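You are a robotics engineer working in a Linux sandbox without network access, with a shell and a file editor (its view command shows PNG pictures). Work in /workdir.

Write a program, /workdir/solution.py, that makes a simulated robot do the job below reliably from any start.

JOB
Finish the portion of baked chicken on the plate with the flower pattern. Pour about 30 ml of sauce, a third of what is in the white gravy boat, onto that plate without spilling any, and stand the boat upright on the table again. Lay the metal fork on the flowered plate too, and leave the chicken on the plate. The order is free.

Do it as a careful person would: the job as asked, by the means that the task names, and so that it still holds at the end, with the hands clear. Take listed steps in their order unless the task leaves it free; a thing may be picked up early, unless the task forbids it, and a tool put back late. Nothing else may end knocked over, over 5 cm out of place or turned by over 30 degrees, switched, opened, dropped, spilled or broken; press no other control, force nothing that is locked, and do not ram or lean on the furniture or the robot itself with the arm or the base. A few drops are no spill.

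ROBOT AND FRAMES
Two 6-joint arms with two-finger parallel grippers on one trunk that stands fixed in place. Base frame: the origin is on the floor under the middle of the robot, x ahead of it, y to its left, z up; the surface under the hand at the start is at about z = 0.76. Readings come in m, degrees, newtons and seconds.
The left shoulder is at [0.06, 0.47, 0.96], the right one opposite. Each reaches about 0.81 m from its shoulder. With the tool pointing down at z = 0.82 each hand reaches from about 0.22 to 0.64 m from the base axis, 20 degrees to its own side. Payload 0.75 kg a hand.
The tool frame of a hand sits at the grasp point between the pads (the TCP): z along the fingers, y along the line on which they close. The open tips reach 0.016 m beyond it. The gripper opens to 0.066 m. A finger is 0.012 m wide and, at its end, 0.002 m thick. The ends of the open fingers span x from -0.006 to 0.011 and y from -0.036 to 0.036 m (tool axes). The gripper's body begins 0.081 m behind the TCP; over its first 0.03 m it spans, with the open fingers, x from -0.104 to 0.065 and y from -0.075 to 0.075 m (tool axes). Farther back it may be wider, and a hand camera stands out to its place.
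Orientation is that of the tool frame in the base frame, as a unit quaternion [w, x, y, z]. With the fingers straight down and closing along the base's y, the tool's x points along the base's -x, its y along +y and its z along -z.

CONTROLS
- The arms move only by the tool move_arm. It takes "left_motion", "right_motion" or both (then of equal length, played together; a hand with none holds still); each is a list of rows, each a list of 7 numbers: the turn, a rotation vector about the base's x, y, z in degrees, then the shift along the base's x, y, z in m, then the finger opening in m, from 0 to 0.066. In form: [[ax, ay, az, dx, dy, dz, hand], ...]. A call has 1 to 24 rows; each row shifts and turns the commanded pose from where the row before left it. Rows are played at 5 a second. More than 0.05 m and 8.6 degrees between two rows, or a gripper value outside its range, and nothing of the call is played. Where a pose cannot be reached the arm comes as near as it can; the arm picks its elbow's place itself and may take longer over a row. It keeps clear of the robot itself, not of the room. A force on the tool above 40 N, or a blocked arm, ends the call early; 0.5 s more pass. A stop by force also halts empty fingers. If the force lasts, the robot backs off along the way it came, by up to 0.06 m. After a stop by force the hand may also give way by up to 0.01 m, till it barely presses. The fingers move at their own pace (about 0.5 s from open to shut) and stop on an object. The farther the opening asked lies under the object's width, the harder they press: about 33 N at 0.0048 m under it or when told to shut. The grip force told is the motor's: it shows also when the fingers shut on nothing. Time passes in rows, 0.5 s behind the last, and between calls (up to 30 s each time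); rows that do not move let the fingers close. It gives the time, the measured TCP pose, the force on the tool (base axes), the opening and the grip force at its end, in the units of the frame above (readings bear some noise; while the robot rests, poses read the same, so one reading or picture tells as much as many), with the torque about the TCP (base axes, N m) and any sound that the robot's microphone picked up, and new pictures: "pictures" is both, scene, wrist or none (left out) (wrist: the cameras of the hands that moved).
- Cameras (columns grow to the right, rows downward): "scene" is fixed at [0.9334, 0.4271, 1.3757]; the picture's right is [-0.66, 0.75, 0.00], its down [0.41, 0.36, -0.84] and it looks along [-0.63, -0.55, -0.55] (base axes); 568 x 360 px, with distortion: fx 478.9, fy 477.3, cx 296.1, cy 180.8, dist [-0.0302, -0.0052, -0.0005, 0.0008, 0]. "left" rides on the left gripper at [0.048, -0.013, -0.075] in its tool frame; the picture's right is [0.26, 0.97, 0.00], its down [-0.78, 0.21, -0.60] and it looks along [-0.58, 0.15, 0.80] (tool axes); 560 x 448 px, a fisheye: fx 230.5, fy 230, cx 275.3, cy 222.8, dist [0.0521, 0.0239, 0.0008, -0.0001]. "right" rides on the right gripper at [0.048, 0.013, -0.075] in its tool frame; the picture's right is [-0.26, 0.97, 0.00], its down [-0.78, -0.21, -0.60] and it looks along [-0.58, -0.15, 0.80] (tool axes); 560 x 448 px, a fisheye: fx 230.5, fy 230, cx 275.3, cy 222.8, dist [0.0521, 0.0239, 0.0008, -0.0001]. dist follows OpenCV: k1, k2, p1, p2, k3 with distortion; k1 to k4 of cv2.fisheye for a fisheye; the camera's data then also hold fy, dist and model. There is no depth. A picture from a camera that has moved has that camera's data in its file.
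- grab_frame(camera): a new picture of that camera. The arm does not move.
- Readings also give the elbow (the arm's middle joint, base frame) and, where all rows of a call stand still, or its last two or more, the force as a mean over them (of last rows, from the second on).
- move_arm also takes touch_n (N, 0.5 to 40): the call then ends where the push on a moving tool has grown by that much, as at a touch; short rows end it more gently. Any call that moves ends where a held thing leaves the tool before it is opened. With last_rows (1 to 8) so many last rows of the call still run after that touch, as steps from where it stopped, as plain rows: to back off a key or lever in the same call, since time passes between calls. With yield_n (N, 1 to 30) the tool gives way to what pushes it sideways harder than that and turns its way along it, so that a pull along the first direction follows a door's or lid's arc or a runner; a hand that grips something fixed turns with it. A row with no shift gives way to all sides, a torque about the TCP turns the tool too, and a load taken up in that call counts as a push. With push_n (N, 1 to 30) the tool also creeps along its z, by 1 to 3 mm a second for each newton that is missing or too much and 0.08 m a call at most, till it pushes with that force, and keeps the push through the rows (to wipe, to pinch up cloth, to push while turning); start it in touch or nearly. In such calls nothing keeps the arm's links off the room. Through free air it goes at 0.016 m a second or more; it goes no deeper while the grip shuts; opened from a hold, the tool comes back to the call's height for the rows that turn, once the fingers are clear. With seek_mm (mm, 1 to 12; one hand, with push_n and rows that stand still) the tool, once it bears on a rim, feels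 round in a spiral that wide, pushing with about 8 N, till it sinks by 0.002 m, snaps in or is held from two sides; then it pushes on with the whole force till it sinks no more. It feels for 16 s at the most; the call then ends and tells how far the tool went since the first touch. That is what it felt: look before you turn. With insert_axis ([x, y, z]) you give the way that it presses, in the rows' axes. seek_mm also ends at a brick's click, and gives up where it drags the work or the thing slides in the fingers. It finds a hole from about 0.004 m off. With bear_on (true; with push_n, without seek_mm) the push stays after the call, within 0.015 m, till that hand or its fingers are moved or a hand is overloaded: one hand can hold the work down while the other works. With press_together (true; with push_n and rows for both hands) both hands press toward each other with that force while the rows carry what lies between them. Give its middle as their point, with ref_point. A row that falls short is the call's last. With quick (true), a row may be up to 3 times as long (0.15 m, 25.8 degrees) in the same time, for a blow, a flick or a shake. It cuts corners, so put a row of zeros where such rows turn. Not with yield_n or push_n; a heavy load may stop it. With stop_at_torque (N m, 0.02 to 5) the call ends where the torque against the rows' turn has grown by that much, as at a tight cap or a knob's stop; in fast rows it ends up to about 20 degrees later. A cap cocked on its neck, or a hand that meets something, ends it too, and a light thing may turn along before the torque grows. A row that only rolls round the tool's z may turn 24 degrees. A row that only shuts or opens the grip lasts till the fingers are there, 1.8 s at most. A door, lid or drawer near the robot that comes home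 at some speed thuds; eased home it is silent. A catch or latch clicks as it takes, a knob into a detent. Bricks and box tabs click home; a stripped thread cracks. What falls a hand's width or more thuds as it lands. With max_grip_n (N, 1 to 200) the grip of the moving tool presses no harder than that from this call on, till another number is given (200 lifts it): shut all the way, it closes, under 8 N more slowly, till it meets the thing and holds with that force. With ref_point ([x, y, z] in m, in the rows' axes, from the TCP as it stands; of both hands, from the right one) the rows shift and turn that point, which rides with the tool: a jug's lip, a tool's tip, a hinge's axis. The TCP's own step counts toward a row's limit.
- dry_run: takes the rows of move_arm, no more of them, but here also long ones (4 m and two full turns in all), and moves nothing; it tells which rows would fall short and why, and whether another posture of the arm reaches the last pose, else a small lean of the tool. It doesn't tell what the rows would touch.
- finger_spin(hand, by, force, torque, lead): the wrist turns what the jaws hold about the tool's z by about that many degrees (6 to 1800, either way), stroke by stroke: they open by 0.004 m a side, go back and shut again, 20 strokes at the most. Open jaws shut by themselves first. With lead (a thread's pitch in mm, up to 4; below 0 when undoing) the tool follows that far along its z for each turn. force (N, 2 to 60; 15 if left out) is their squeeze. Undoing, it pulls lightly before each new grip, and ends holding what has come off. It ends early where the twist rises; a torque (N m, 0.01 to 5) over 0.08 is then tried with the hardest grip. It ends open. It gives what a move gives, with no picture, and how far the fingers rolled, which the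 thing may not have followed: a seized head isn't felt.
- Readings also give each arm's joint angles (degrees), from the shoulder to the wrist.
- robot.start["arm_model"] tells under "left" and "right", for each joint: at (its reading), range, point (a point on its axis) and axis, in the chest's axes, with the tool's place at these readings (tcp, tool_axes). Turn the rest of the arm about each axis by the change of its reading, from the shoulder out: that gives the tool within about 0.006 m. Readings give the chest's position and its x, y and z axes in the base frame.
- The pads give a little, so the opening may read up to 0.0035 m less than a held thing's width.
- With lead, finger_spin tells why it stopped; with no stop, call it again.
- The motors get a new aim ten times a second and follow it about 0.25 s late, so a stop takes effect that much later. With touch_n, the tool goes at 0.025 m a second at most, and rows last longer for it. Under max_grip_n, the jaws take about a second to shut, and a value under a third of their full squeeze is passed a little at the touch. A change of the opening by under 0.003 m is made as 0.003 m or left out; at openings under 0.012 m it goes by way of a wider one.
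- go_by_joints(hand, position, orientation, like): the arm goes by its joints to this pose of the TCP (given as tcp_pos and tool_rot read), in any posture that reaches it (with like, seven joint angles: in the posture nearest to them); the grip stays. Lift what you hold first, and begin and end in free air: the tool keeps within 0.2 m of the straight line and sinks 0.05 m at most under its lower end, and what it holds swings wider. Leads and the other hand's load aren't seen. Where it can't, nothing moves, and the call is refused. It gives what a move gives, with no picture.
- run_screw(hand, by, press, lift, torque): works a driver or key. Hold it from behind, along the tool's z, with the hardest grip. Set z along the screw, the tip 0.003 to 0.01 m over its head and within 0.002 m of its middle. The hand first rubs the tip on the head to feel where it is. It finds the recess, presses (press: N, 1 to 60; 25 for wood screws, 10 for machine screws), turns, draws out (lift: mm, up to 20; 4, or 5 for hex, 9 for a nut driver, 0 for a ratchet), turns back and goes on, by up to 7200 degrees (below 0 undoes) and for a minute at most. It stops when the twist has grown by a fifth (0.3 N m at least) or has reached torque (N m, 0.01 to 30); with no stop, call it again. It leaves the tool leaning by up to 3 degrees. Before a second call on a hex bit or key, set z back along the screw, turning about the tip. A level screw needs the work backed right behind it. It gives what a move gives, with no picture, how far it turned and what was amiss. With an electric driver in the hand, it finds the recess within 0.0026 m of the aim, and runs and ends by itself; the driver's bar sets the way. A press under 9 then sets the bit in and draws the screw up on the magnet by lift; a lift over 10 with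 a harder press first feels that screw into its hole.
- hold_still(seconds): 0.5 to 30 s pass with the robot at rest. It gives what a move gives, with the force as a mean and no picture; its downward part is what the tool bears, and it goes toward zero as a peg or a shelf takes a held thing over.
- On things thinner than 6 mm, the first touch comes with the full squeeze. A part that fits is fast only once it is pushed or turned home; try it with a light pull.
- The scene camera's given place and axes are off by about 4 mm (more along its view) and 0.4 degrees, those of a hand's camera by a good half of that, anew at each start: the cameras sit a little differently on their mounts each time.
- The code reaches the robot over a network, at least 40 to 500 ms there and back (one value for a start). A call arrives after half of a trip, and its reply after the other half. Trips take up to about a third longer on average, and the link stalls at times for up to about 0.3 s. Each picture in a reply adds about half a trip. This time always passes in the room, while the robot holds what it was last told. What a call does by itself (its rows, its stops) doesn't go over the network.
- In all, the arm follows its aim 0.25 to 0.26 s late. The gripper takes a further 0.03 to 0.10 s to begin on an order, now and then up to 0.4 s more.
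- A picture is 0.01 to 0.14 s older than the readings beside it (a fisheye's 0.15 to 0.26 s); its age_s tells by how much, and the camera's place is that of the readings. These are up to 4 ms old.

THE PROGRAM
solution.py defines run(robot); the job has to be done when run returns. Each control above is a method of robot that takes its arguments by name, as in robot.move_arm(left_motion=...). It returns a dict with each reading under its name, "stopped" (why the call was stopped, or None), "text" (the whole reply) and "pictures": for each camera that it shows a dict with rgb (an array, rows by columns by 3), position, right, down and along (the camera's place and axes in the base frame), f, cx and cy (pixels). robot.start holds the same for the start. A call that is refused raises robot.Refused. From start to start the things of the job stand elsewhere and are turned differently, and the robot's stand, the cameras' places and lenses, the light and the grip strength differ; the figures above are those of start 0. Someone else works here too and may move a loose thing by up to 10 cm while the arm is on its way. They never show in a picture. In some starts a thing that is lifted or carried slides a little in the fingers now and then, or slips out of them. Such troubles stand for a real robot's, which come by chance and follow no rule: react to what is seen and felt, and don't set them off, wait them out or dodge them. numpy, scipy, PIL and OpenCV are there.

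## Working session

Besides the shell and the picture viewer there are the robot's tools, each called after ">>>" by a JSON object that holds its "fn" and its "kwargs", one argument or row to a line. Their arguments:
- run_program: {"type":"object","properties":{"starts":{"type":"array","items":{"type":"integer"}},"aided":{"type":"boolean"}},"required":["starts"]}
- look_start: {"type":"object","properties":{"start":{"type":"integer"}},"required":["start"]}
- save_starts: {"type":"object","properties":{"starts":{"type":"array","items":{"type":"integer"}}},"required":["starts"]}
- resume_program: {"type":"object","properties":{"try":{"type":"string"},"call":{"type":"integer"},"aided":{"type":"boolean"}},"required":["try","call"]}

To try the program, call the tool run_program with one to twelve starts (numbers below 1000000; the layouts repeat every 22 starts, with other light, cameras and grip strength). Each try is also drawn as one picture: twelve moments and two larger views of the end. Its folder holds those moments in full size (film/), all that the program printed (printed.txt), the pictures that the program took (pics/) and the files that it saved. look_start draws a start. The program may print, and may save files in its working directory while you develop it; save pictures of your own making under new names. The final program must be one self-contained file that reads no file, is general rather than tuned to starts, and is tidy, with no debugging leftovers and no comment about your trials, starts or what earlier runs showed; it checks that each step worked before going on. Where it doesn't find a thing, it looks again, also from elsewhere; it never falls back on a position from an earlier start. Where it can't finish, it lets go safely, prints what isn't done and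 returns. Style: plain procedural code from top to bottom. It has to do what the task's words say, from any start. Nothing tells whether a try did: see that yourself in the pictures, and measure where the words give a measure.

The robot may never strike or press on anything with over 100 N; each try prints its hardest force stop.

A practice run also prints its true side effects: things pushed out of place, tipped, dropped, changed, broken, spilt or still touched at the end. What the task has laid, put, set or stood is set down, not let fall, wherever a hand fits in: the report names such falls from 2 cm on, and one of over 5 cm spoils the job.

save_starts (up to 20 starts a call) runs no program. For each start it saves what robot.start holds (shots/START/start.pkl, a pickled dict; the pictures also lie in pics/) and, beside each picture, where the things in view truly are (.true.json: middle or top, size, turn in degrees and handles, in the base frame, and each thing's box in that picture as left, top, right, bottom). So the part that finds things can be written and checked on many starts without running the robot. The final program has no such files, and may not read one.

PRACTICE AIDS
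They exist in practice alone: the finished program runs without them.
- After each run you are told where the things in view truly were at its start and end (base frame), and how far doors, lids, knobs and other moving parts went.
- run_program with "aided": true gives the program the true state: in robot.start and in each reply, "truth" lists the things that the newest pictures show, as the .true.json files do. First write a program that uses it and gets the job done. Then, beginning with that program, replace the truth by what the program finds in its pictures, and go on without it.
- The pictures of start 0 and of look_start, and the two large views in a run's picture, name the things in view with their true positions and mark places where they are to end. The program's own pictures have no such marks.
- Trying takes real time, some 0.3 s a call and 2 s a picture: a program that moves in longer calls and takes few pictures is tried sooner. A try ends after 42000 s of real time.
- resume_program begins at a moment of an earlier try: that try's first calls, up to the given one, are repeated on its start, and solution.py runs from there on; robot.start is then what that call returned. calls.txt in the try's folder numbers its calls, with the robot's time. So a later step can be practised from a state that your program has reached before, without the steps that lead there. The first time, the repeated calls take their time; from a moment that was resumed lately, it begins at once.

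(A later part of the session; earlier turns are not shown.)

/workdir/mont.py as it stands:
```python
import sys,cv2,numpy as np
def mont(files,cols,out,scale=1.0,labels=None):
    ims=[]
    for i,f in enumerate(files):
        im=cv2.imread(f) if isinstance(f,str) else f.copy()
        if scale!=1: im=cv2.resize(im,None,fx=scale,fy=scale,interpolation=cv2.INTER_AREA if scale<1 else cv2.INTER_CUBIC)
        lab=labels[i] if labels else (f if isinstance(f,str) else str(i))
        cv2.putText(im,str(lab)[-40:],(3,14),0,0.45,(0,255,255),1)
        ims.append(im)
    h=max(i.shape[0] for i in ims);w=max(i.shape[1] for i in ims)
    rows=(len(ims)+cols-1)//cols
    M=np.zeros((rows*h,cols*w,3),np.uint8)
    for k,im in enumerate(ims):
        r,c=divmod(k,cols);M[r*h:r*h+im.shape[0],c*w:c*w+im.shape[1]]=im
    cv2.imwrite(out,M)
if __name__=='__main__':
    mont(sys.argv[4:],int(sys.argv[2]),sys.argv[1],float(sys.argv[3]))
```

```bash
cd /workdir && ls && wc -l src/*.py && cat mk.sh rec.py dev.py
```

```text
ba.pkl
ba.py
ba2.pkl
cam.py
chick.pkl
dev.py
exp1.py
exp2.py
exp3.py
exp4.py
exp5.py
exp6.py
kin.py
lib0.py
mk.sh
mont.py
pics
rec.py
runs
shape.pkl
shape.py
shots
shview.py
solution.py
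src
start0
t1.py
t10.py
t11.py
t12.py
t13.py
t14.py
t2.py
t3.py
t4.py
t5.py
t6.py
t7.py
t8.py
t9.py
tab.py
v
   76 src/10_head.py
  238 src/20_arm.py
   78 src/30_cam.py
   75 src/32_fit.py
   55 src/40_plate.py
   68 src/42_cal.py
   75 src/50_boat.py
  104 src/60_pour.py
  769 total
#!/bin/bash
# mk.sh expN.py : experiment build whose prints go to out.txt only
(cat src/*.py "$@" rec.py) > solution.py; python3 -c "import solution"

import pickle, builtins
_print = builtins.print
class _Out:
    t = ''
    def write(s, x): s.t += x
    def close(s): open('out.txt', 'w').write(s.t)
_out = _Out()
def print(*a, **k):
    _print(*a, **k, file=_out)
    if a and isinstance(a[0], str) and a[0][:1] not in ' ' and SHOW: _print(*a, **k)
SHOW = False
np.set_printoptions(precision=4, suppress=True, linewidth=170)
class Rec:
    """records every call"""
    def __init__(s, robot):
        s.r = robot; s.start = robot.start; s.Refused = robot.Refused; s.log = [("start", {}, robot.start)]; s.truth = {}; s.extra = {}; s.note(robot.start)
    def note(s, r):
        for t in r.get("truth") or []:
            if t["name"] != "baked chicken thigh": s.truth[t["name"]] = t
    def __getattr__(s, name):
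        def call(**kw):
            r = getattr(s.r, name)(**kw); s.log.append((name, kw, r)); s.note(r); return r
        return call
    def save(s): pickle.dump((s.log, s.extra), open("log.pkl", "wb"))
_take_view = take_view
def take_view(robot, arm=None):
    v = _take_view(robot, arm); v.n = len(robot.log) - 1
    robot.extra[v.n] = dict(pose=v.pose, hand=arm.hand if arm else "scene", tool=hand_pose(arm) if arm else None, tag=getattr(robot, "tag", None) if "tag" in robot.__dict__ else None,
                            offsets=arm.offsets if arm else None, mount=arm.mount if arm else None, truth=dict(robot.truth))
    return v
_run = run
def run(robot):
    robot = Rec(robot)
    try: _run(robot)
    except Exception:
        import traceback; print(traceback.format_exc()); _print('CRASH', traceback.format_exc()[-300:])
    finally: robot.save(); _out.close()
import pickle,json,glob,numpy as np,cv2,time
from mont import mont
def load(parts='*'):
    g={}
    exec(compile(''.join(open(f).read() for f in sorted(glob.glob('/workdir/src/%s.py'%parts))),'sol','exec'),g)
    return g
def shot(s):
    st=pickle.load(open(f'/workdir/shots/{s}/start.pkl','rb'));T={}
    for c in ['scene','left','right']:
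        for t in json.load(open(f'/workdir/shots/{s}/pics/000_{c}.true.json'))['things']: T.setdefault(t['name'],t)
    return st,T
def gray(a,lo=None,hi=None):
    lo=a.min() if lo is None else lo;hi=a.max() if hi is None else hi
    return cv2.cvtColor((np.clip((a-lo)/(hi-lo+1e-9),0,1)*255).astype(np.uint8),cv2.COLOR_GRAY2BGR)
from types import SimpleNamespace
np.set_printoptions(precision=4, suppress=True, linewidth=170)
def replay(g,run):
    """arms and views of a recorded run"""
    log,ex=pickle.load(open(glob.glob(f'/workdir/runs/{run}/log.pkl')[0],'rb'))
    robot=SimpleNamespace(start=log[0][2]);arms={h:g['make_arm'](robot,h) for h in('left','right')};V=[]
    for n,e in ex.items():
        h=e['hand'];v=g['make_view'](log[n][2]['pictures'][h]);v.n=n;v.hand=h;v.tag=e['tag'];v.truth=e['truth'];v.e=e
        if h!='scene':
            a=arms[h];k=n
            while h+'_tcp_pos' not in log[k][2]:k-=1
            a.reply=log[k][2];v.reply=a.reply
            v.joints,v.tool=g['read_joints'](a,a.reply),g['read_pose'](a);v.on_tool=np.linalg.inv(v.tool)@v.pose
            v.raw=v.pose;v.pose=e['pose']
        V.append(v)
    return log,arms,V
def bgr(v): return cv2.cvtColor(np.clip(v.rgb,0,255).astype(np.uint8),cv2.COLOR_RGB2BGR)
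def dots(g,im,v,P,c=(0,0,255),k=1,r=1):
    if len(P):
        for u in g['project'](v,P): cv2.circle(im,tuple(int(round(((x+.5)*k-.5)*8)) for x in u),int(r*8),c,-1,cv2.LINE_AA,3)
    return im
def big(v,k): return cv2.resize(bgr(v),None,fx=k,fy=k,interpolation=cv2.INTER_CUBIC)
```

```bash
cd /workdir && cat src/10_head.py src/20_arm.py
```

```text
"""Pour a third of the gravy boat's sauce onto the flowered plate and lay the fork on it.

Lengths are in metres and angles in radians unless a name says otherwise. A pose is a 4 x 4 matrix.
"""
from types import SimpleNamespace

import cv2
import numpy as np
from scipy.interpolate import CubicSpline
from scipy.ndimage import gaussian_filter1d, map_coordinates
from scipy.optimize import brentq, least_squares
from scipy.signal import fftconvolve
from scipy.spatial import KDTree
from scipy.spatial.transform import Rotation

DEG = np.pi / 180
UP = np.array([0.0, 0.0, 1.0])
HANDS = ("left", "right")
TABLE = 0.76
WORK_MIDDLE = np.array([0.5, 0.0])


class Trouble(Exception):
    """A step could not be done."""


# ---------------------------------------------------------------- geometry

def unit(v):
    return v / np.linalg.norm(v, axis=-1, keepdims=True)


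def turn(rotation_vector):
    return Rotation.from_rotvec(rotation_vector).as_matrix()


def turn_between(start, end):
    """Rotation vector that takes one pose's axes to the other's."""
    return Rotation.from_matrix(end[:3, :3] @ start[:3, :3].T).as_rotvec()


def make_pose(position=(0, 0, 0), axes=np.eye(3)):
    pose = np.eye(4)
    pose[:3, :3], pose[:3, 3] = axes, position
    return pose


def level_pose(xy, z, heading):
    return make_pose([xy[0], xy[1], z], turn(UP * heading))


def nudge(change):
    """Pose of a small turn (first three numbers) and shift (last three)."""
    return make_pose(change[3:], turn(change[:3]))


def shifted(pose, shift):
    return make_pose(shift) @ pose


def place(pose, points):
    return np.asarray(points) @ pose[:3, :3].T + pose[:3, 3]


def bearing(v):
    return np.arctan2(v[1], v[0])


def toward(angle):
    return np.stack([np.cos(angle), np.sin(angle), np.zeros_like(angle)], -1)


def wrap(angle):
    return (angle + np.pi) % (2 * np.pi) - np.pi


# ---------------------------------------------------------------- the arms

CLEAR_HEIGHT = TABLE + 0.23
OPEN = 0.066


def make_arm(robot, hand):
    """An arm's model and state. Its joints truly stand at their readings plus `offsets`."""
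    model = robot.start["arm_model"][hand]
    used = [j for j, (low, high) in enumerate(model["range"]) if high > low]
    chest = make_pose(robot.start["chest position"], np.transpose(robot.start["chest axes"]))
    arm = SimpleNamespace(
        robot=robot, hand=hand, used=used, reply=robot.start, gap=OPEN,
        axes=unit(np.array(model["axis"])[used]) @ chest[:3, :3].T, pivots=place(chest, model["point"])[used],
        home=np.radians(model["at"])[used], limits=np.radians(model["range"])[used],
        home_pose=chest @ make_pose(model["tcp"], turn(Rotation.from_matrix(model["tool_axes"]).inv().as_rotvec())),
        offsets=np.zeros(6), mount=np.zeros(6), calibrated=False)
    arm.shoulder = arm.pivots[1]
    restart(arm)
    return arm


def chain(arm, joints):
    """Tool pose, joint axes and joint pivots at these joint angles."""
    axes, pivots, total = [], [], np.eye(4)
    for rotation, axis, pivot in zip(turn(arm.axes * (joints - arm.home)[:, None]), arm.axes, arm.pivots):
        axes.append(total[:3, :3] @ axis)
        pivots.append(place(total, pivot))
        total = total @ make_pose(pivot - rotation @ pivot, rotation)
    return total @ arm.home_pose, np.array(axes), np.array(pivots)


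def solve_joints(arm, pose, joints):
    """Joint angles near the given ones that reach a pose, or None."""
    for _ in range(40):
        now, axes, pivots = chain(arm, joints)
        error = np.r_[0.3 * turn_between(now, pose), pose[:3, 3] - now[:3, 3]]
        if np.linalg.norm(error) < 1e-4:
            return wrap(joints)
        slopes = np.hstack([0.3 * axes, np.cross(axes, now[:3, 3] - pivots)])
        step = np.linalg.solve(slopes @ slopes.T + 1e-5 * np.eye(6), slopes @ error)
        joints = joints + step * min(1, 0.5 / np.abs(step).max())
    return None


def joint_room(arm, joints):
    """How far a posture is from the joints' ends and from a straight elbow or wrist; negative if there is none."""
    if joints is None:
        return -1.0
    read = joints - arm.offsets
    return min(np.min(read - arm.limits[:, 0]), np.min(arm.limits[:, 1] - read), read[2] - 30 * DEG, read[4] - 10 * DEG)


def read_joints(arm, reply):
    return np.radians(reply[arm.hand + "_joint angles"])[arm.used]


def read_pose(arm):
    w, x, y, z = arm.reply[arm.hand + "_tool_rot"]
    return make_pose(arm.reply[arm.hand + "_tcp_pos"], Rotation.from_quat([x, y, z, w]).as_matrix())


def correction(arm, joints, offsets):
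    """The motion that takes what is read at these joint readings to where it truly is."""
    return chain(arm, joints + offsets)[0] @ np.linalg.inv(chain(arm, joints)[0])


def hand_pose(arm):
    return correction(arm, read_joints(arm, arm.reply), arm.offsets) @ read_pose(arm)


def restart(arm):
    """Let the next motion begin from where the hand has got to."""
    arm.aim, arm.goal, arm.lead = read_pose(arm), hand_pose(arm), np.zeros(6)
    arm.joints = read_joints(arm, arm.reply) + arm.offsets


def restart_goal(arm):
    """Express the pose that was last commanded anew, after the offsets have changed."""
    arm.joints = solve_joints(arm, arm.aim, read_joints(arm, arm.reply)) + arm.offsets
    arm.goal = chain(arm, arm.joints)[0]


def play(arm, postures, gap=None, rest=1, **options):
    """Play one row for each posture, then `rest` still rows. Tells why the robot stopped early, if it did.

    The soft joints trail their command, so each commanded pose is put ahead by `arm.lead`.
    """
    arm.gap = arm.gap if gap is None else gap
    rows = []
    for joints in postures:
        aim = chain(arm, joints - arm.offsets)[0]
        aim = make_pose(aim[:3, 3] + arm.lead[3:], turn(arm.lead[:3]) @ aim[:3, :3])
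        step = np.r_[turn_between(arm.aim, aim) / DEG, aim[:3, 3] - arm.aim[:3, 3]]
        parts = int(max(np.linalg.norm(step[:3]) / 8, np.linalg.norm(step[3:]) / 0.045)) + 1
        rows += [[*(step / parts).tolist(), arm.gap]] * parts
        arm.aim, arm.joints, arm.goal = aim, joints, chain(arm, joints)[0]
    rows += [[0.0] * 6 + [arm.gap]] * rest
    for first in range(0, len(rows), 24):
        arm.reply = arm.robot.move_arm(**{arm.hand + "_motion": rows[first:first + 24]}, pictures="none", **options)
        if arm.reply["stopped"]:
            restart(arm)
            return arm.reply["stopped"]
    return None


def eased(count):
    """Shares of a way that start and end gently."""
    share = np.arange(1, count + 1) / count
    return share if count < 4 else (share + 3 * share ** 2 - 2 * share ** 3) / 2


def line_postures(arm, start, end, joints, speed=0.12, spin=30 * DEG, about=(0, 0, 0)):
    """Postures, five a second, that take the tool point `about` straight from one pose to another, or None."""
    rotation, first, last = turn_between(start, end), place(start, about), place(end, about)
    count = int(5 * max(np.linalg.norm(last - first) / speed, np.linalg.norm(rotation) / spin)) + 1
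    postures = [joints]
    for share in eased(count):
        axes = turn(share * rotation) @ start[:3, :3]
        joints = solve_joints(arm, make_pose(first + share * (last - first) - axes @ about, axes), postures[-1])
        if joint_room(arm, joints) < 0 or np.abs(joints - postures[-1]).max() > 2:
            return None
        postures.append(joints)
    return postures[1:]


def move(arm, pose, gap=None, **pace):
    """Take the hand straight to a pose."""
    postures = line_postures(arm, arm.goal, pose, arm.joints, **pace)
    if postures is None:
        raise Trouble(f"the {arm.hand} arm cannot reach where it has to go")
    stopped = play(arm, postures, gap)
    if stopped:
        raise Trouble(f"the {arm.hand} arm was stopped: {stopped}")


def settle(arm, within=0.002, tries=3):
    """Work off what the hand trails its goal by."""
    for _ in range(tries):
        now = hand_pose(arm)
        error = np.r_[turn_between(now, arm.goal), arm.goal[:3, 3] - now[:3, 3]]
        if max(0.12 * np.linalg.norm(error[:3]), np.linalg.norm(error[3:])) < within:
            return
        arm.lead = np.clip(arm.lead + error, -np.repeat([0.15, 0.035], 3), np.repeat([0.15, 0.035], 3))
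        if play(arm, [arm.joints]):
            raise Trouble(f"the {arm.hand} arm met something")


def hand_balls(gap):
    """Balls that cover the hand, but for its finger ends: middles in the tool frame, and radii."""
    balls = [[x, y, -0.092, 0.017] for x in (-0.016, 0.016) for y in np.linspace(-0.062, 0.062, 5)]
    for side in (-1, 1):
        balls += [[0, side * (gap / 2 + 0.004), -0.015, 0.013], [0.003, side * (gap / 2 + 0.008), -0.05, 0.026]]
    balls += [[-0.08, 0, -0.108, 0.033], [-0.04, 0, -0.11, 0.025], [0.05, 0, -0.08, 0.02],
              [0, 0, -0.14, 0.04], [0, 0, -0.2, 0.045]]
    return np.array(balls)[:, :3], np.array(balls)[:, 3]


def hand_clearance(pose, gap, posts):
    """The least distance of the hand from upright posts, each given by its x, y, radius and height."""
    middles, radii = hand_balls(gap)
    middles, posts = place(pose, middles)[:, None], np.reshape(posts, (-1, 4))
    beside = np.linalg.norm(middles[..., :2] - posts[:, :2], axis=2) - posts[:, 2]
    above = middles[..., 2] - TABLE - posts[:, 3]
    return np.min(np.hypot(np.maximum(beside, 0), np.maximum(above, 0)) - radii[:, None], initial=0.1)


def lowest_point(pose):
    middles, radii = hand_balls(OPEN)
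    return min(np.min(place(pose, middles)[:, 2] - radii), pose[2, 3] - 0.03)


def raised(pose):
    """The pose lifted, if need be, till the hand is above everything on the table."""
    return shifted(pose, UP * max(0, CLEAR_HEIGHT - lowest_point(pose)))


def travel(arm, pose, gap=OPEN):
    """Take the empty hand to a pose above the things on the table, turning each joint evenly."""
    end = solve_joints(arm, pose, arm.joints)
    if joint_room(arm, end) < 0:
        end = solve_joints(arm, pose, arm.home)
    if joint_room(arm, end) < 0:
        raise Trouble(f"the {arm.hand} arm cannot reach where it has to go")
    start, floor = arm.joints, min(lowest_point(arm.goal), lowest_point(pose), CLEAR_HEIGHT)
    count = int(max(np.max(np.abs(end - start) / np.radians([3, 3, 4, 6, 5, 6])),
                    np.linalg.norm(pose[:3, 3] - arm.goal[:3, 3]) / 0.03)) + 1
    postures = []
    for share in eased(count):
        joints = start + share * (end - start)
        between = chain(arm, joints)[0]
        lifted = solve_joints(arm, shifted(between, UP * max(0, floor - lowest_point(between))), joints)
        postures.append(joints if lifted is None else lifted)
    arm.lead = np.zeros(6)
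    stopped = play(arm, postures, gap)
    if stopped:
        raise Trouble(f"the {arm.hand} arm was stopped: {stopped}")


def aimed_pose(target, azimuth, elevation, distance, roll=0.0):
    """A pose that points at a target from a direction; at no roll the hand's camera is on its upper side."""
    z = -(toward(azimuth) * np.cos(elevation) + UP * np.sin(elevation))
    y = toward(azimuth + np.pi / 2)
    return make_pose(target - distance * z, np.column_stack([np.cross(y, z), y, z]) @ turn(UP * roll))


def park(arm):
    """Take the empty hand up and out of the way to its own side, from where its camera watches the table."""
    move(arm, raised(arm.goal))
    spot = np.array([arm.shoulder[0] + 0.31, arm.shoulder[1] * 0.8, CLEAR_HEIGHT + 0.08])
    travel(arm, aimed_pose(spot, bearing(spot[:2] - WORK_MIDDLE), 55 * DEG, 0, np.pi))


def strain(arm, poses, gap, posts):
    """A cost for taking the hand through poses that grows near the arm's limits and near posts."""
    joints, room = None, np.inf
    for pose in poses:
        before, joints = joints, solve_joints(arm, pose, arm.home if joints is None else joints)
        room = min(room, joint_room(arm, joints))
        if room < 3 * DEG or (before is not None and np.abs(joints - before).max() > 2):
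            return np.inf
    clearance = min(hand_clearance(pose, gap, posts) for pose in poses)
    if clearance < 0.004:
        return np.inf
    return (max(0, 20 * DEG - room) / (8 * DEG)) ** 2 + (max(0, 0.03 - clearance) / 0.01) ** 2


def cheapest(options, extra_cost):
    """Of options given with a first cost, the one whose sum with an extra cost is least; and that sum."""
    best, least = None, np.inf
    for cost, option in sorted(options, key=lambda entry: entry[0]):
        if cost < least:
            cost += extra_cost(option)
            if cost < least:
                best, least = option, cost
    return best, least
```

```bash
cd /workdir && cat src/30_cam.py src/32_fit.py src/40_plate.py src/42_cal.py
```

```text
# ---------------------------------------------------------------- pictures

FAINT_EDGE = 0.008


def project(view, points):
    """Pixels at which a view shows points of the base frame."""
    x, y, z = np.moveaxis((np.asarray(points) - view.pose[:3, 3]) @ view.pose[:3, :3], -1, 0)
    k = view.lens["dist"]
    if view.lens["model"] == "fisheye":
        radius = np.hypot(x, y) + 1e-12
        angle = np.minimum(np.arctan2(radius, z), 1.6)
        scale = angle * np.polyval([k[3], k[2], k[1], k[0], 1], angle ** 2) / radius
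        u, v = x * scale, y * scale
    else:
        x, y = x / np.maximum(z, 1e-3), y / np.maximum(z, 1e-3)
        r2 = np.minimum(x * x + y * y, 1.5)
        scale = np.polyval([k[4], k[1], k[0], 1], r2)
        u = x * scale + 2 * k[2] * x * y + k[3] * (r2 + 2 * x * x)
        v = y * scale + 2 * k[3] * x * y + k[2] * (r2 + 2 * y * y)
    return np.stack([view.lens["f"] * u + view.lens["cx"], view.lens["fy"] * v + view.lens["cy"]], -1)


def sample(image, pixels):
    return map_coordinates(image, [pixels[..., 1], pixels[..., 0]], order=1)


def make_view(picture):
    """A picture with its camera's pose, its brightness and warmth, and where the robot does not hide it."""
    axes = Rotation.from_matrix(np.column_stack([picture[k] for k in ("right", "down", "along")]))
    rgb = np.asarray(picture["rgb"], np.float32)
    logs = np.log(rgb + 12)
    dark = (cv2.GaussianBlur(rgb.max(2), (0, 0), 1) < 45).astype(np.uint8)
    dark = cv2.morphologyEx(dark, cv2.MORPH_OPEN, np.ones((9, 9), np.uint8))
    hidden = cv2.dilate(dark, np.ones((7, 7), np.uint8), borderValue=1)
    light, warmth = logs.mean(2), logs[..., 0] - logs[..., 2]
    return SimpleNamespace(lens=picture, pose=make_pose(picture["position"], axes.as_matrix()), rgb=rgb, light=light,
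                           warmth=warmth, white=light - 1.5 * warmth, sauce=(rgb[..., 0] - rgb[..., 2]) / (rgb[..., 0] + 3),
                           clear=1 - hidden.astype(np.float32))


def top_view(view, z, middle, reach, step):
    """The view resampled onto a level square at height z; rows run along x and columns along y."""
    ticks = np.arange(-reach, reach + step / 2, step)
    points = np.stack(np.meshgrid(middle[0] + ticks, middle[1] + ticks, [z], indexing="ij"), -1)[:, :, 0]
    pixels = project(view, points).astype(np.float32)
    light, warmth, clear = (cv2.remap(image, pixels, None, cv2.INTER_LINEAR)
                            for image in (view.light, view.warmth, view.clear))
    return SimpleNamespace(points=points, pixels=pixels, step=step, light=light, warmth=warmth, clear=clear > 0.9)


def edge_field(top, faint=0.02):
    """Edges of a top view as complex numbers: twice the normal's angle, and a strength up to 1."""
    slopes = []
    for image in (top.light, 1.5 * top.warmth):
        image = cv2.GaussianBlur(image, (0, 0), 0.7)
        slopes.append(np.gradient(image, axis=0) + 1j * np.gradient(image, axis=1))
    return sum(s * s for s in slopes) / (sum(np.abs(s) ** 2 for s in slopes) + faint ** 2) * top.clear


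def spread(top, image, points, weights):
    """For each cell of a top view, the weighted sum of an image over points laid out around that cell."""
    cells = np.rint(points[:, :2] / top.step).astype(int)
    half = np.abs(cells).max()
    kernel = np.zeros((2 * half + 1, 2 * half + 1), np.result_type(weights, np.float32))
    np.add.at(kernel, (half - cells[:, 0], half - cells[:, 1]), weights)
    return fftconvolve(image, kernel, "same").real


def match_outline(top, edges, points, normals):
    """For each cell, the share of an outline that lies on edges of the right direction."""
    return spread(top, edges, points, (normals[:, 0] - 1j * normals[:, 1]) ** 2 / len(points))


def best_cell(score):
    return np.unravel_index(np.argmax(score), score.shape)


def take_view(robot, arm=None):
    """A new view from the scene camera or, set right by its calibration, from an arm's camera."""
    name = arm.hand if arm else "scene"
    view = make_view(robot.grab_frame(camera=name)["pictures"][name])
    if arm:
        view.joints, view.tool = read_joints(arm, arm.reply), read_pose(arm)
        view.on_tool = np.linalg.inv(view.tool) @ view.pose
        view.pose = camera_pose(arm, view, arm.offsets, arm.mount)
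    return view


def camera_pose(arm, view, offsets, mount):
    return correction(arm, view.joints, offsets) @ view.tool @ nudge(mount) @ view.on_tool


def edge_profiles(view, image, pixels, normals, steps):
    """How steeply an image falls along the normal at each pixel, at each step from it."""
    sideways = np.linspace(-2, 2, 5)[:, None] * normals[:, None, None, ::-1] * [-1, 1]
    spots = pixels[:, None, None] + steps[:, None, None] * normals[:, None, None] + sideways
    fall = -np.gradient(gaussian_filter1d(sample(image, spots).mean(2), 1, axis=1, mode="nearest"), axis=1)
    return np.maximum(fall, 0) * (sample(view.clear, spots).min(2) > 0.99)


def nearest_edges(profiles, steps, expected, reach):
    """Where on each profile the best edge near the expected place lies, and whether there is one."""
    before, here, after = profiles[:, :-2], profiles[:, 1:-1], profiles[:, 2:]
    off = (steps[1:-1] - expected[:, None]) / reach
    merit = np.sqrt(here) * (here >= np.maximum(before, after)) * np.exp(-off ** 2) * (np.abs(off) < 1)
    best = np.arange(len(profiles)), merit.argmax(1)
    shift = steps[1:-1][best[1]] + ((after - before) / (4 * (2 * here - before - after) + 1e-9))[best]
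    return shift, (merit[best] > 0) & (here[best] > FAINT_EDGE)


def agreed_step(profiles, steps, slopes, prior):
    """Of many model changes that each fit a few edges, the one that lays most of the outline on edges."""
    merit = profiles / (profiles + 3 * FAINT_EDGE)
    peaks = np.pad(merit[:, 1:-1] * (merit[:, 1:-1] > np.maximum(merit[:, :-2], merit[:, 2:])), ((0, 0), (1, 1)))
    odds = peaks ** 3 / (np.sum(peaks ** 2, 1, keepdims=True) + 0.01) + 1e-12
    drawn = np.random.default_rng(0).choice(odds.size, (3000, len(prior) + 1), p=odds.ravel() / odds.sum())
    points, places = np.unravel_index(drawn, odds.shape)
    across = slopes[points].transpose(0, 2, 1)
    trials = np.linalg.solve(across @ slopes[points] + np.diag(prior), across @ steps[places][..., None])[..., 0]
    cells = np.broadcast_arrays(np.arange(len(slopes)), (trials @ slopes.T - steps[0]) * 2)
    return trials[np.argmax(map_coordinates(merit, cells, order=1).sum(1) - 0.3 * trials ** 2 @ prior)]


def fit_outline(view, image, outline, spread_of, reach):
    """Find the change of a model, each number within about `spread_of`, that lays its outline on edges.

    outline(change) gives a function from changes to points in the base frame, and directions there in which
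    the image falls. Edges are sought within `reach` pixels. Returns the change, the points that found an edge,
    and their share of those in sight.
    """
    change, prior = np.zeros(len(spread_of)), 1 / np.square(spread_of)
    for attempt, near in enumerate((2.5, 2.5, 2, 1.5)):
        points_at, tangents = outline(change)
        points = points_at(change)
        pixels = project(view, points)
        normals = unit(project(view, points + 1e-4 * tangents) - pixels + 1e-12)[:, ::-1] * [-1, 1]
        slopes = np.transpose([np.sum((project(view, points_at(change + step)) - pixels) * normals, 1) / 1e-5
                               for step in 1e-5 * np.eye(len(change))])
        steps = np.arange(-reach, reach + 0.1, 0.5) if attempt == 0 else np.arange(-4, 4.1, 0.5)
        profiles = edge_profiles(view, image, pixels, normals, steps)
        step = agreed_step(profiles, steps, slopes, prior) if attempt == 0 else np.zeros(len(change))
        shift, found = nearest_edges(profiles, steps, slopes @ step, near)
        for _ in range(4):
            weights = found / (1 + (2 * (shift - slopes @ step) / near) ** 2) ** 2
            step = np.linalg.solve(slopes.T @ (slopes * weights[:, None]) + np.diag(prior),
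                                   slopes.T @ (weights * shift) - prior * change)
        change = change + step
    matched = found & (np.abs(shift - slopes @ step) < 1.2)
    in_sight = np.sum(sample(view.clear, pixels) > 0.99)
    return change, points_at(change)[matched], matched.sum() / max(in_sight, 0.3 * len(points))


# ---------------------------------------------------------------- the plate

PLATE_RADIUS, PLATE_HEIGHT = 0.134, 0.0215
AROUND = toward(np.linspace(-np.pi, np.pi, 120, endpoint=False))


def search_plate(view, middle, reach):
    """Middle of a plate-sized circle with a pale, patterned border, and how well it matches."""
    top = top_view(view, TABLE + PLATE_HEIGHT, middle, reach + PLATE_RADIUS, 0.0025)
    edges = edge_field(top)
    rim = np.max([match_outline(top, edges, AROUND * PLATE_RADIUS * size, AROUND)
                  for size in (0.94, 0.97, 1.0, 1.03, 1.06)], axis=0)
    ground = cv2.morphologyEx(top.light, cv2.MORPH_CLOSE, np.ones((5, 5), np.uint8))
    pale = (ground > np.percentile(top.light[top.clear], 50)) & (top.warmth < np.median(top.warmth[top.clear]))
    marks = np.minimum((ground - top.light) / 0.08, 1) * pale * top.clear
    border = np.concatenate([AROUND * radius for radius in np.linspace(0.098, 0.122, 8)])
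    even = np.full(len(border), 1 / len(border))
    score = rim * np.minimum(spread(top, marks, border, even) / 0.2, 1) * spread(top, pale * 1.0, border, even)
    cell = best_cell(score)
    return top.points[cell], score[cell]


def find_chicken(view, plate):
    """The points of the plate's top that the chicken covers, measured from the plate's middle."""
    top = top_view(view, plate[2] + 0.005, plate, PLATE_RADIUS, 0.004)
    on_plate = np.linalg.norm(top.points - plate, axis=2) < PLATE_RADIUS - 0.008
    warm = on_plate & (top.warmth > np.percentile(top.warmth[on_plate], 30) + 0.45)
    warm = cv2.morphologyEx(warm.astype(np.uint8), cv2.MORPH_CLOSE, np.ones((5, 5), np.uint8))
    warm = cv2.morphologyEx(warm, cv2.MORPH_OPEN, np.ones((3, 3), np.uint8))
    return (top.points - plate)[warm > 0, :2]


def find_mill(views):
    """The pepper mill, the one tall thing on the table, as a list of posts that is empty if it is not seen."""
    shaft = (AROUND[::15] * 0.022 + np.linspace(0.005, 0.165, 8)[:, None, None] * UP).reshape(-1, 3)
    browns = []
    for view in views:
        red, green, blue = np.moveaxis(cv2.GaussianBlur(view.rgb, (0, 0), 1) + 4, 2, 0)
        brown = np.clip((red / green - 1.15) / 0.2, 0, 1) * (blue < green) * (blue > 0.35 * green)
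        browns.append((brown - 0.4) * view.clear)
    spot = np.r_[WORK_MIDDLE, TABLE]
    for reach, step in ((0.5, 0.012), (0.015, 0.003)):
        ticks = np.arange(-reach, reach + step / 2, step)
        spots = spot + np.stack(np.meshgrid(ticks, ticks, [0]), -1).reshape(-1, 3)
        score = np.sum([sample(brown, project(view, spots[:, None] + shaft)).mean(1)
                        for view, brown in zip(views, browns)], axis=0)
        spot = spots[np.argmax(score)]
    print("   mill", round(score.max(), 2), spot.round(3))  # DEV
    return [[spot[0], spot[1], 0.026, 0.18]] if score.max() > 0.25 else []


def chicken_distance(dish, points):
    return dish.chicken.query(np.asarray(points)[..., :2] - dish.middle[:2])[0]


def find_plate(view, middle, reach, loose=False):
    """The plate's middle and points of its rim, or None. A loose fit allows for a camera that is not calibrated."""
    guess, score = search_plate(view, middle, reach)
    rim, tangents = AROUND * PLATE_RADIUS, np.cross(UP, AROUND)
    spread_of = [4 * DEG, 4 * DEG, 1e-5, 0.02, 0.02, 0.02] if loose else [0.4 * DEG, 0.4 * DEG, 1e-5, 0.01, 0.01, 0.003]
    change, points, share = fit_outline(view, view.white, lambda _: (lambda c: guess + place(nudge(c), rim), tangents),
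                                        spread_of, 14 if loose else 6)
    print("   plate", round(score, 2), round(share, 2), len(points), (guess + change[3:]).round(4))  # DEV
    if score < 0.2 or share < 0.55:
        return None
    return guess + change[3:], points


def plate_views(arm, plate):
    """Poses from which an arm sees the plate from several sides, with the wrist turned differently."""
    poses = []
    for side, highest, roll in ((0, 75, 90), (40, 60, 180), (-40, 60, 180), (0, 55, -90)):
        for elevation in np.radians(np.arange(highest, 24, -4)):
            azimuth = bearing(arm.shoulder - plate) + side * DEG
            near = aimed_pose(plate, azimuth, elevation, 0.2, roll * DEG)
            pose = shifted(near, -near[:3, 2] * (raised(near) - near)[2, 3] / np.sin(elevation))
            if joint_room(arm, solve_joints(arm, pose, arm.home)) > 22 * DEG:
                poses.append(pose)
                break
    return poses


def calibrate(arm, plate):
    """Find the offsets of an arm's joints and of its camera's mount from views of the plate's rim.

    Returns the plate's middle, or None if the views do not agree.
    """
    sights = []
    for pose in plate_views(arm, plate):
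        travel(arm, pose)
        view = take_view(arm.robot, arm)
        seen = find_plate(view, plate, 0.08, loose=True)
        if seen:
            sights.append((view, unit(place(np.linalg.inv(view.pose), seen[1]))))
    return solve_calibration(arm, plate, sights)


def solve_calibration(arm, plate, sights):
    if len(sights) < 3:
        return None
    spread_of = np.r_[np.radians([1.5, 1, 1, 3, 3, 3]), [0.004] * 3, [0.0025] * 3, 0.009, 0.009, 0.001,
                      np.tile([0.002] * 3 + [0.0007] * 3, len(sights))]

    def misfit(scaled):
        offsets, mount, shift, wobbles = np.split(scaled * spread_of, [6, 12, 15])
        parts = [scaled]
        for (view, rays), wobble in zip(sights, wobbles.reshape(-1, 6)):
            camera = camera_pose(arm, view, offsets, mount + wobble)
            eye, rays = camera[:3, 3] - plate - shift, rays @ camera[:3, :3].T
            parts.append((np.linalg.norm(eye - rays * eye[2] / rays[:, 2:], axis=1) - PLATE_RADIUS) / 0.0016)
        return np.concatenate(parts)

    plate = np.r_[plate[:2], TABLE + PLATE_HEIGHT]
    fit = least_squares(misfit, np.zeros(len(spread_of)))
    offsets, mount, shift, _ = np.split(fit.x * spread_of, [6, 12, 15])
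    print("   cal", arm.hand, len(sights), "cost", round(2 * fit.cost, 1), (offsets / DEG).round(1), (mount[3:] * 1000).round(1), (plate + shift).round(4))  # DEV
    if 2 * fit.cost > 150:
        return None
    arm.offsets, arm.mount, arm.calibrated = offsets, mount, True
    restart_goal(arm)
    return plate + shift
```

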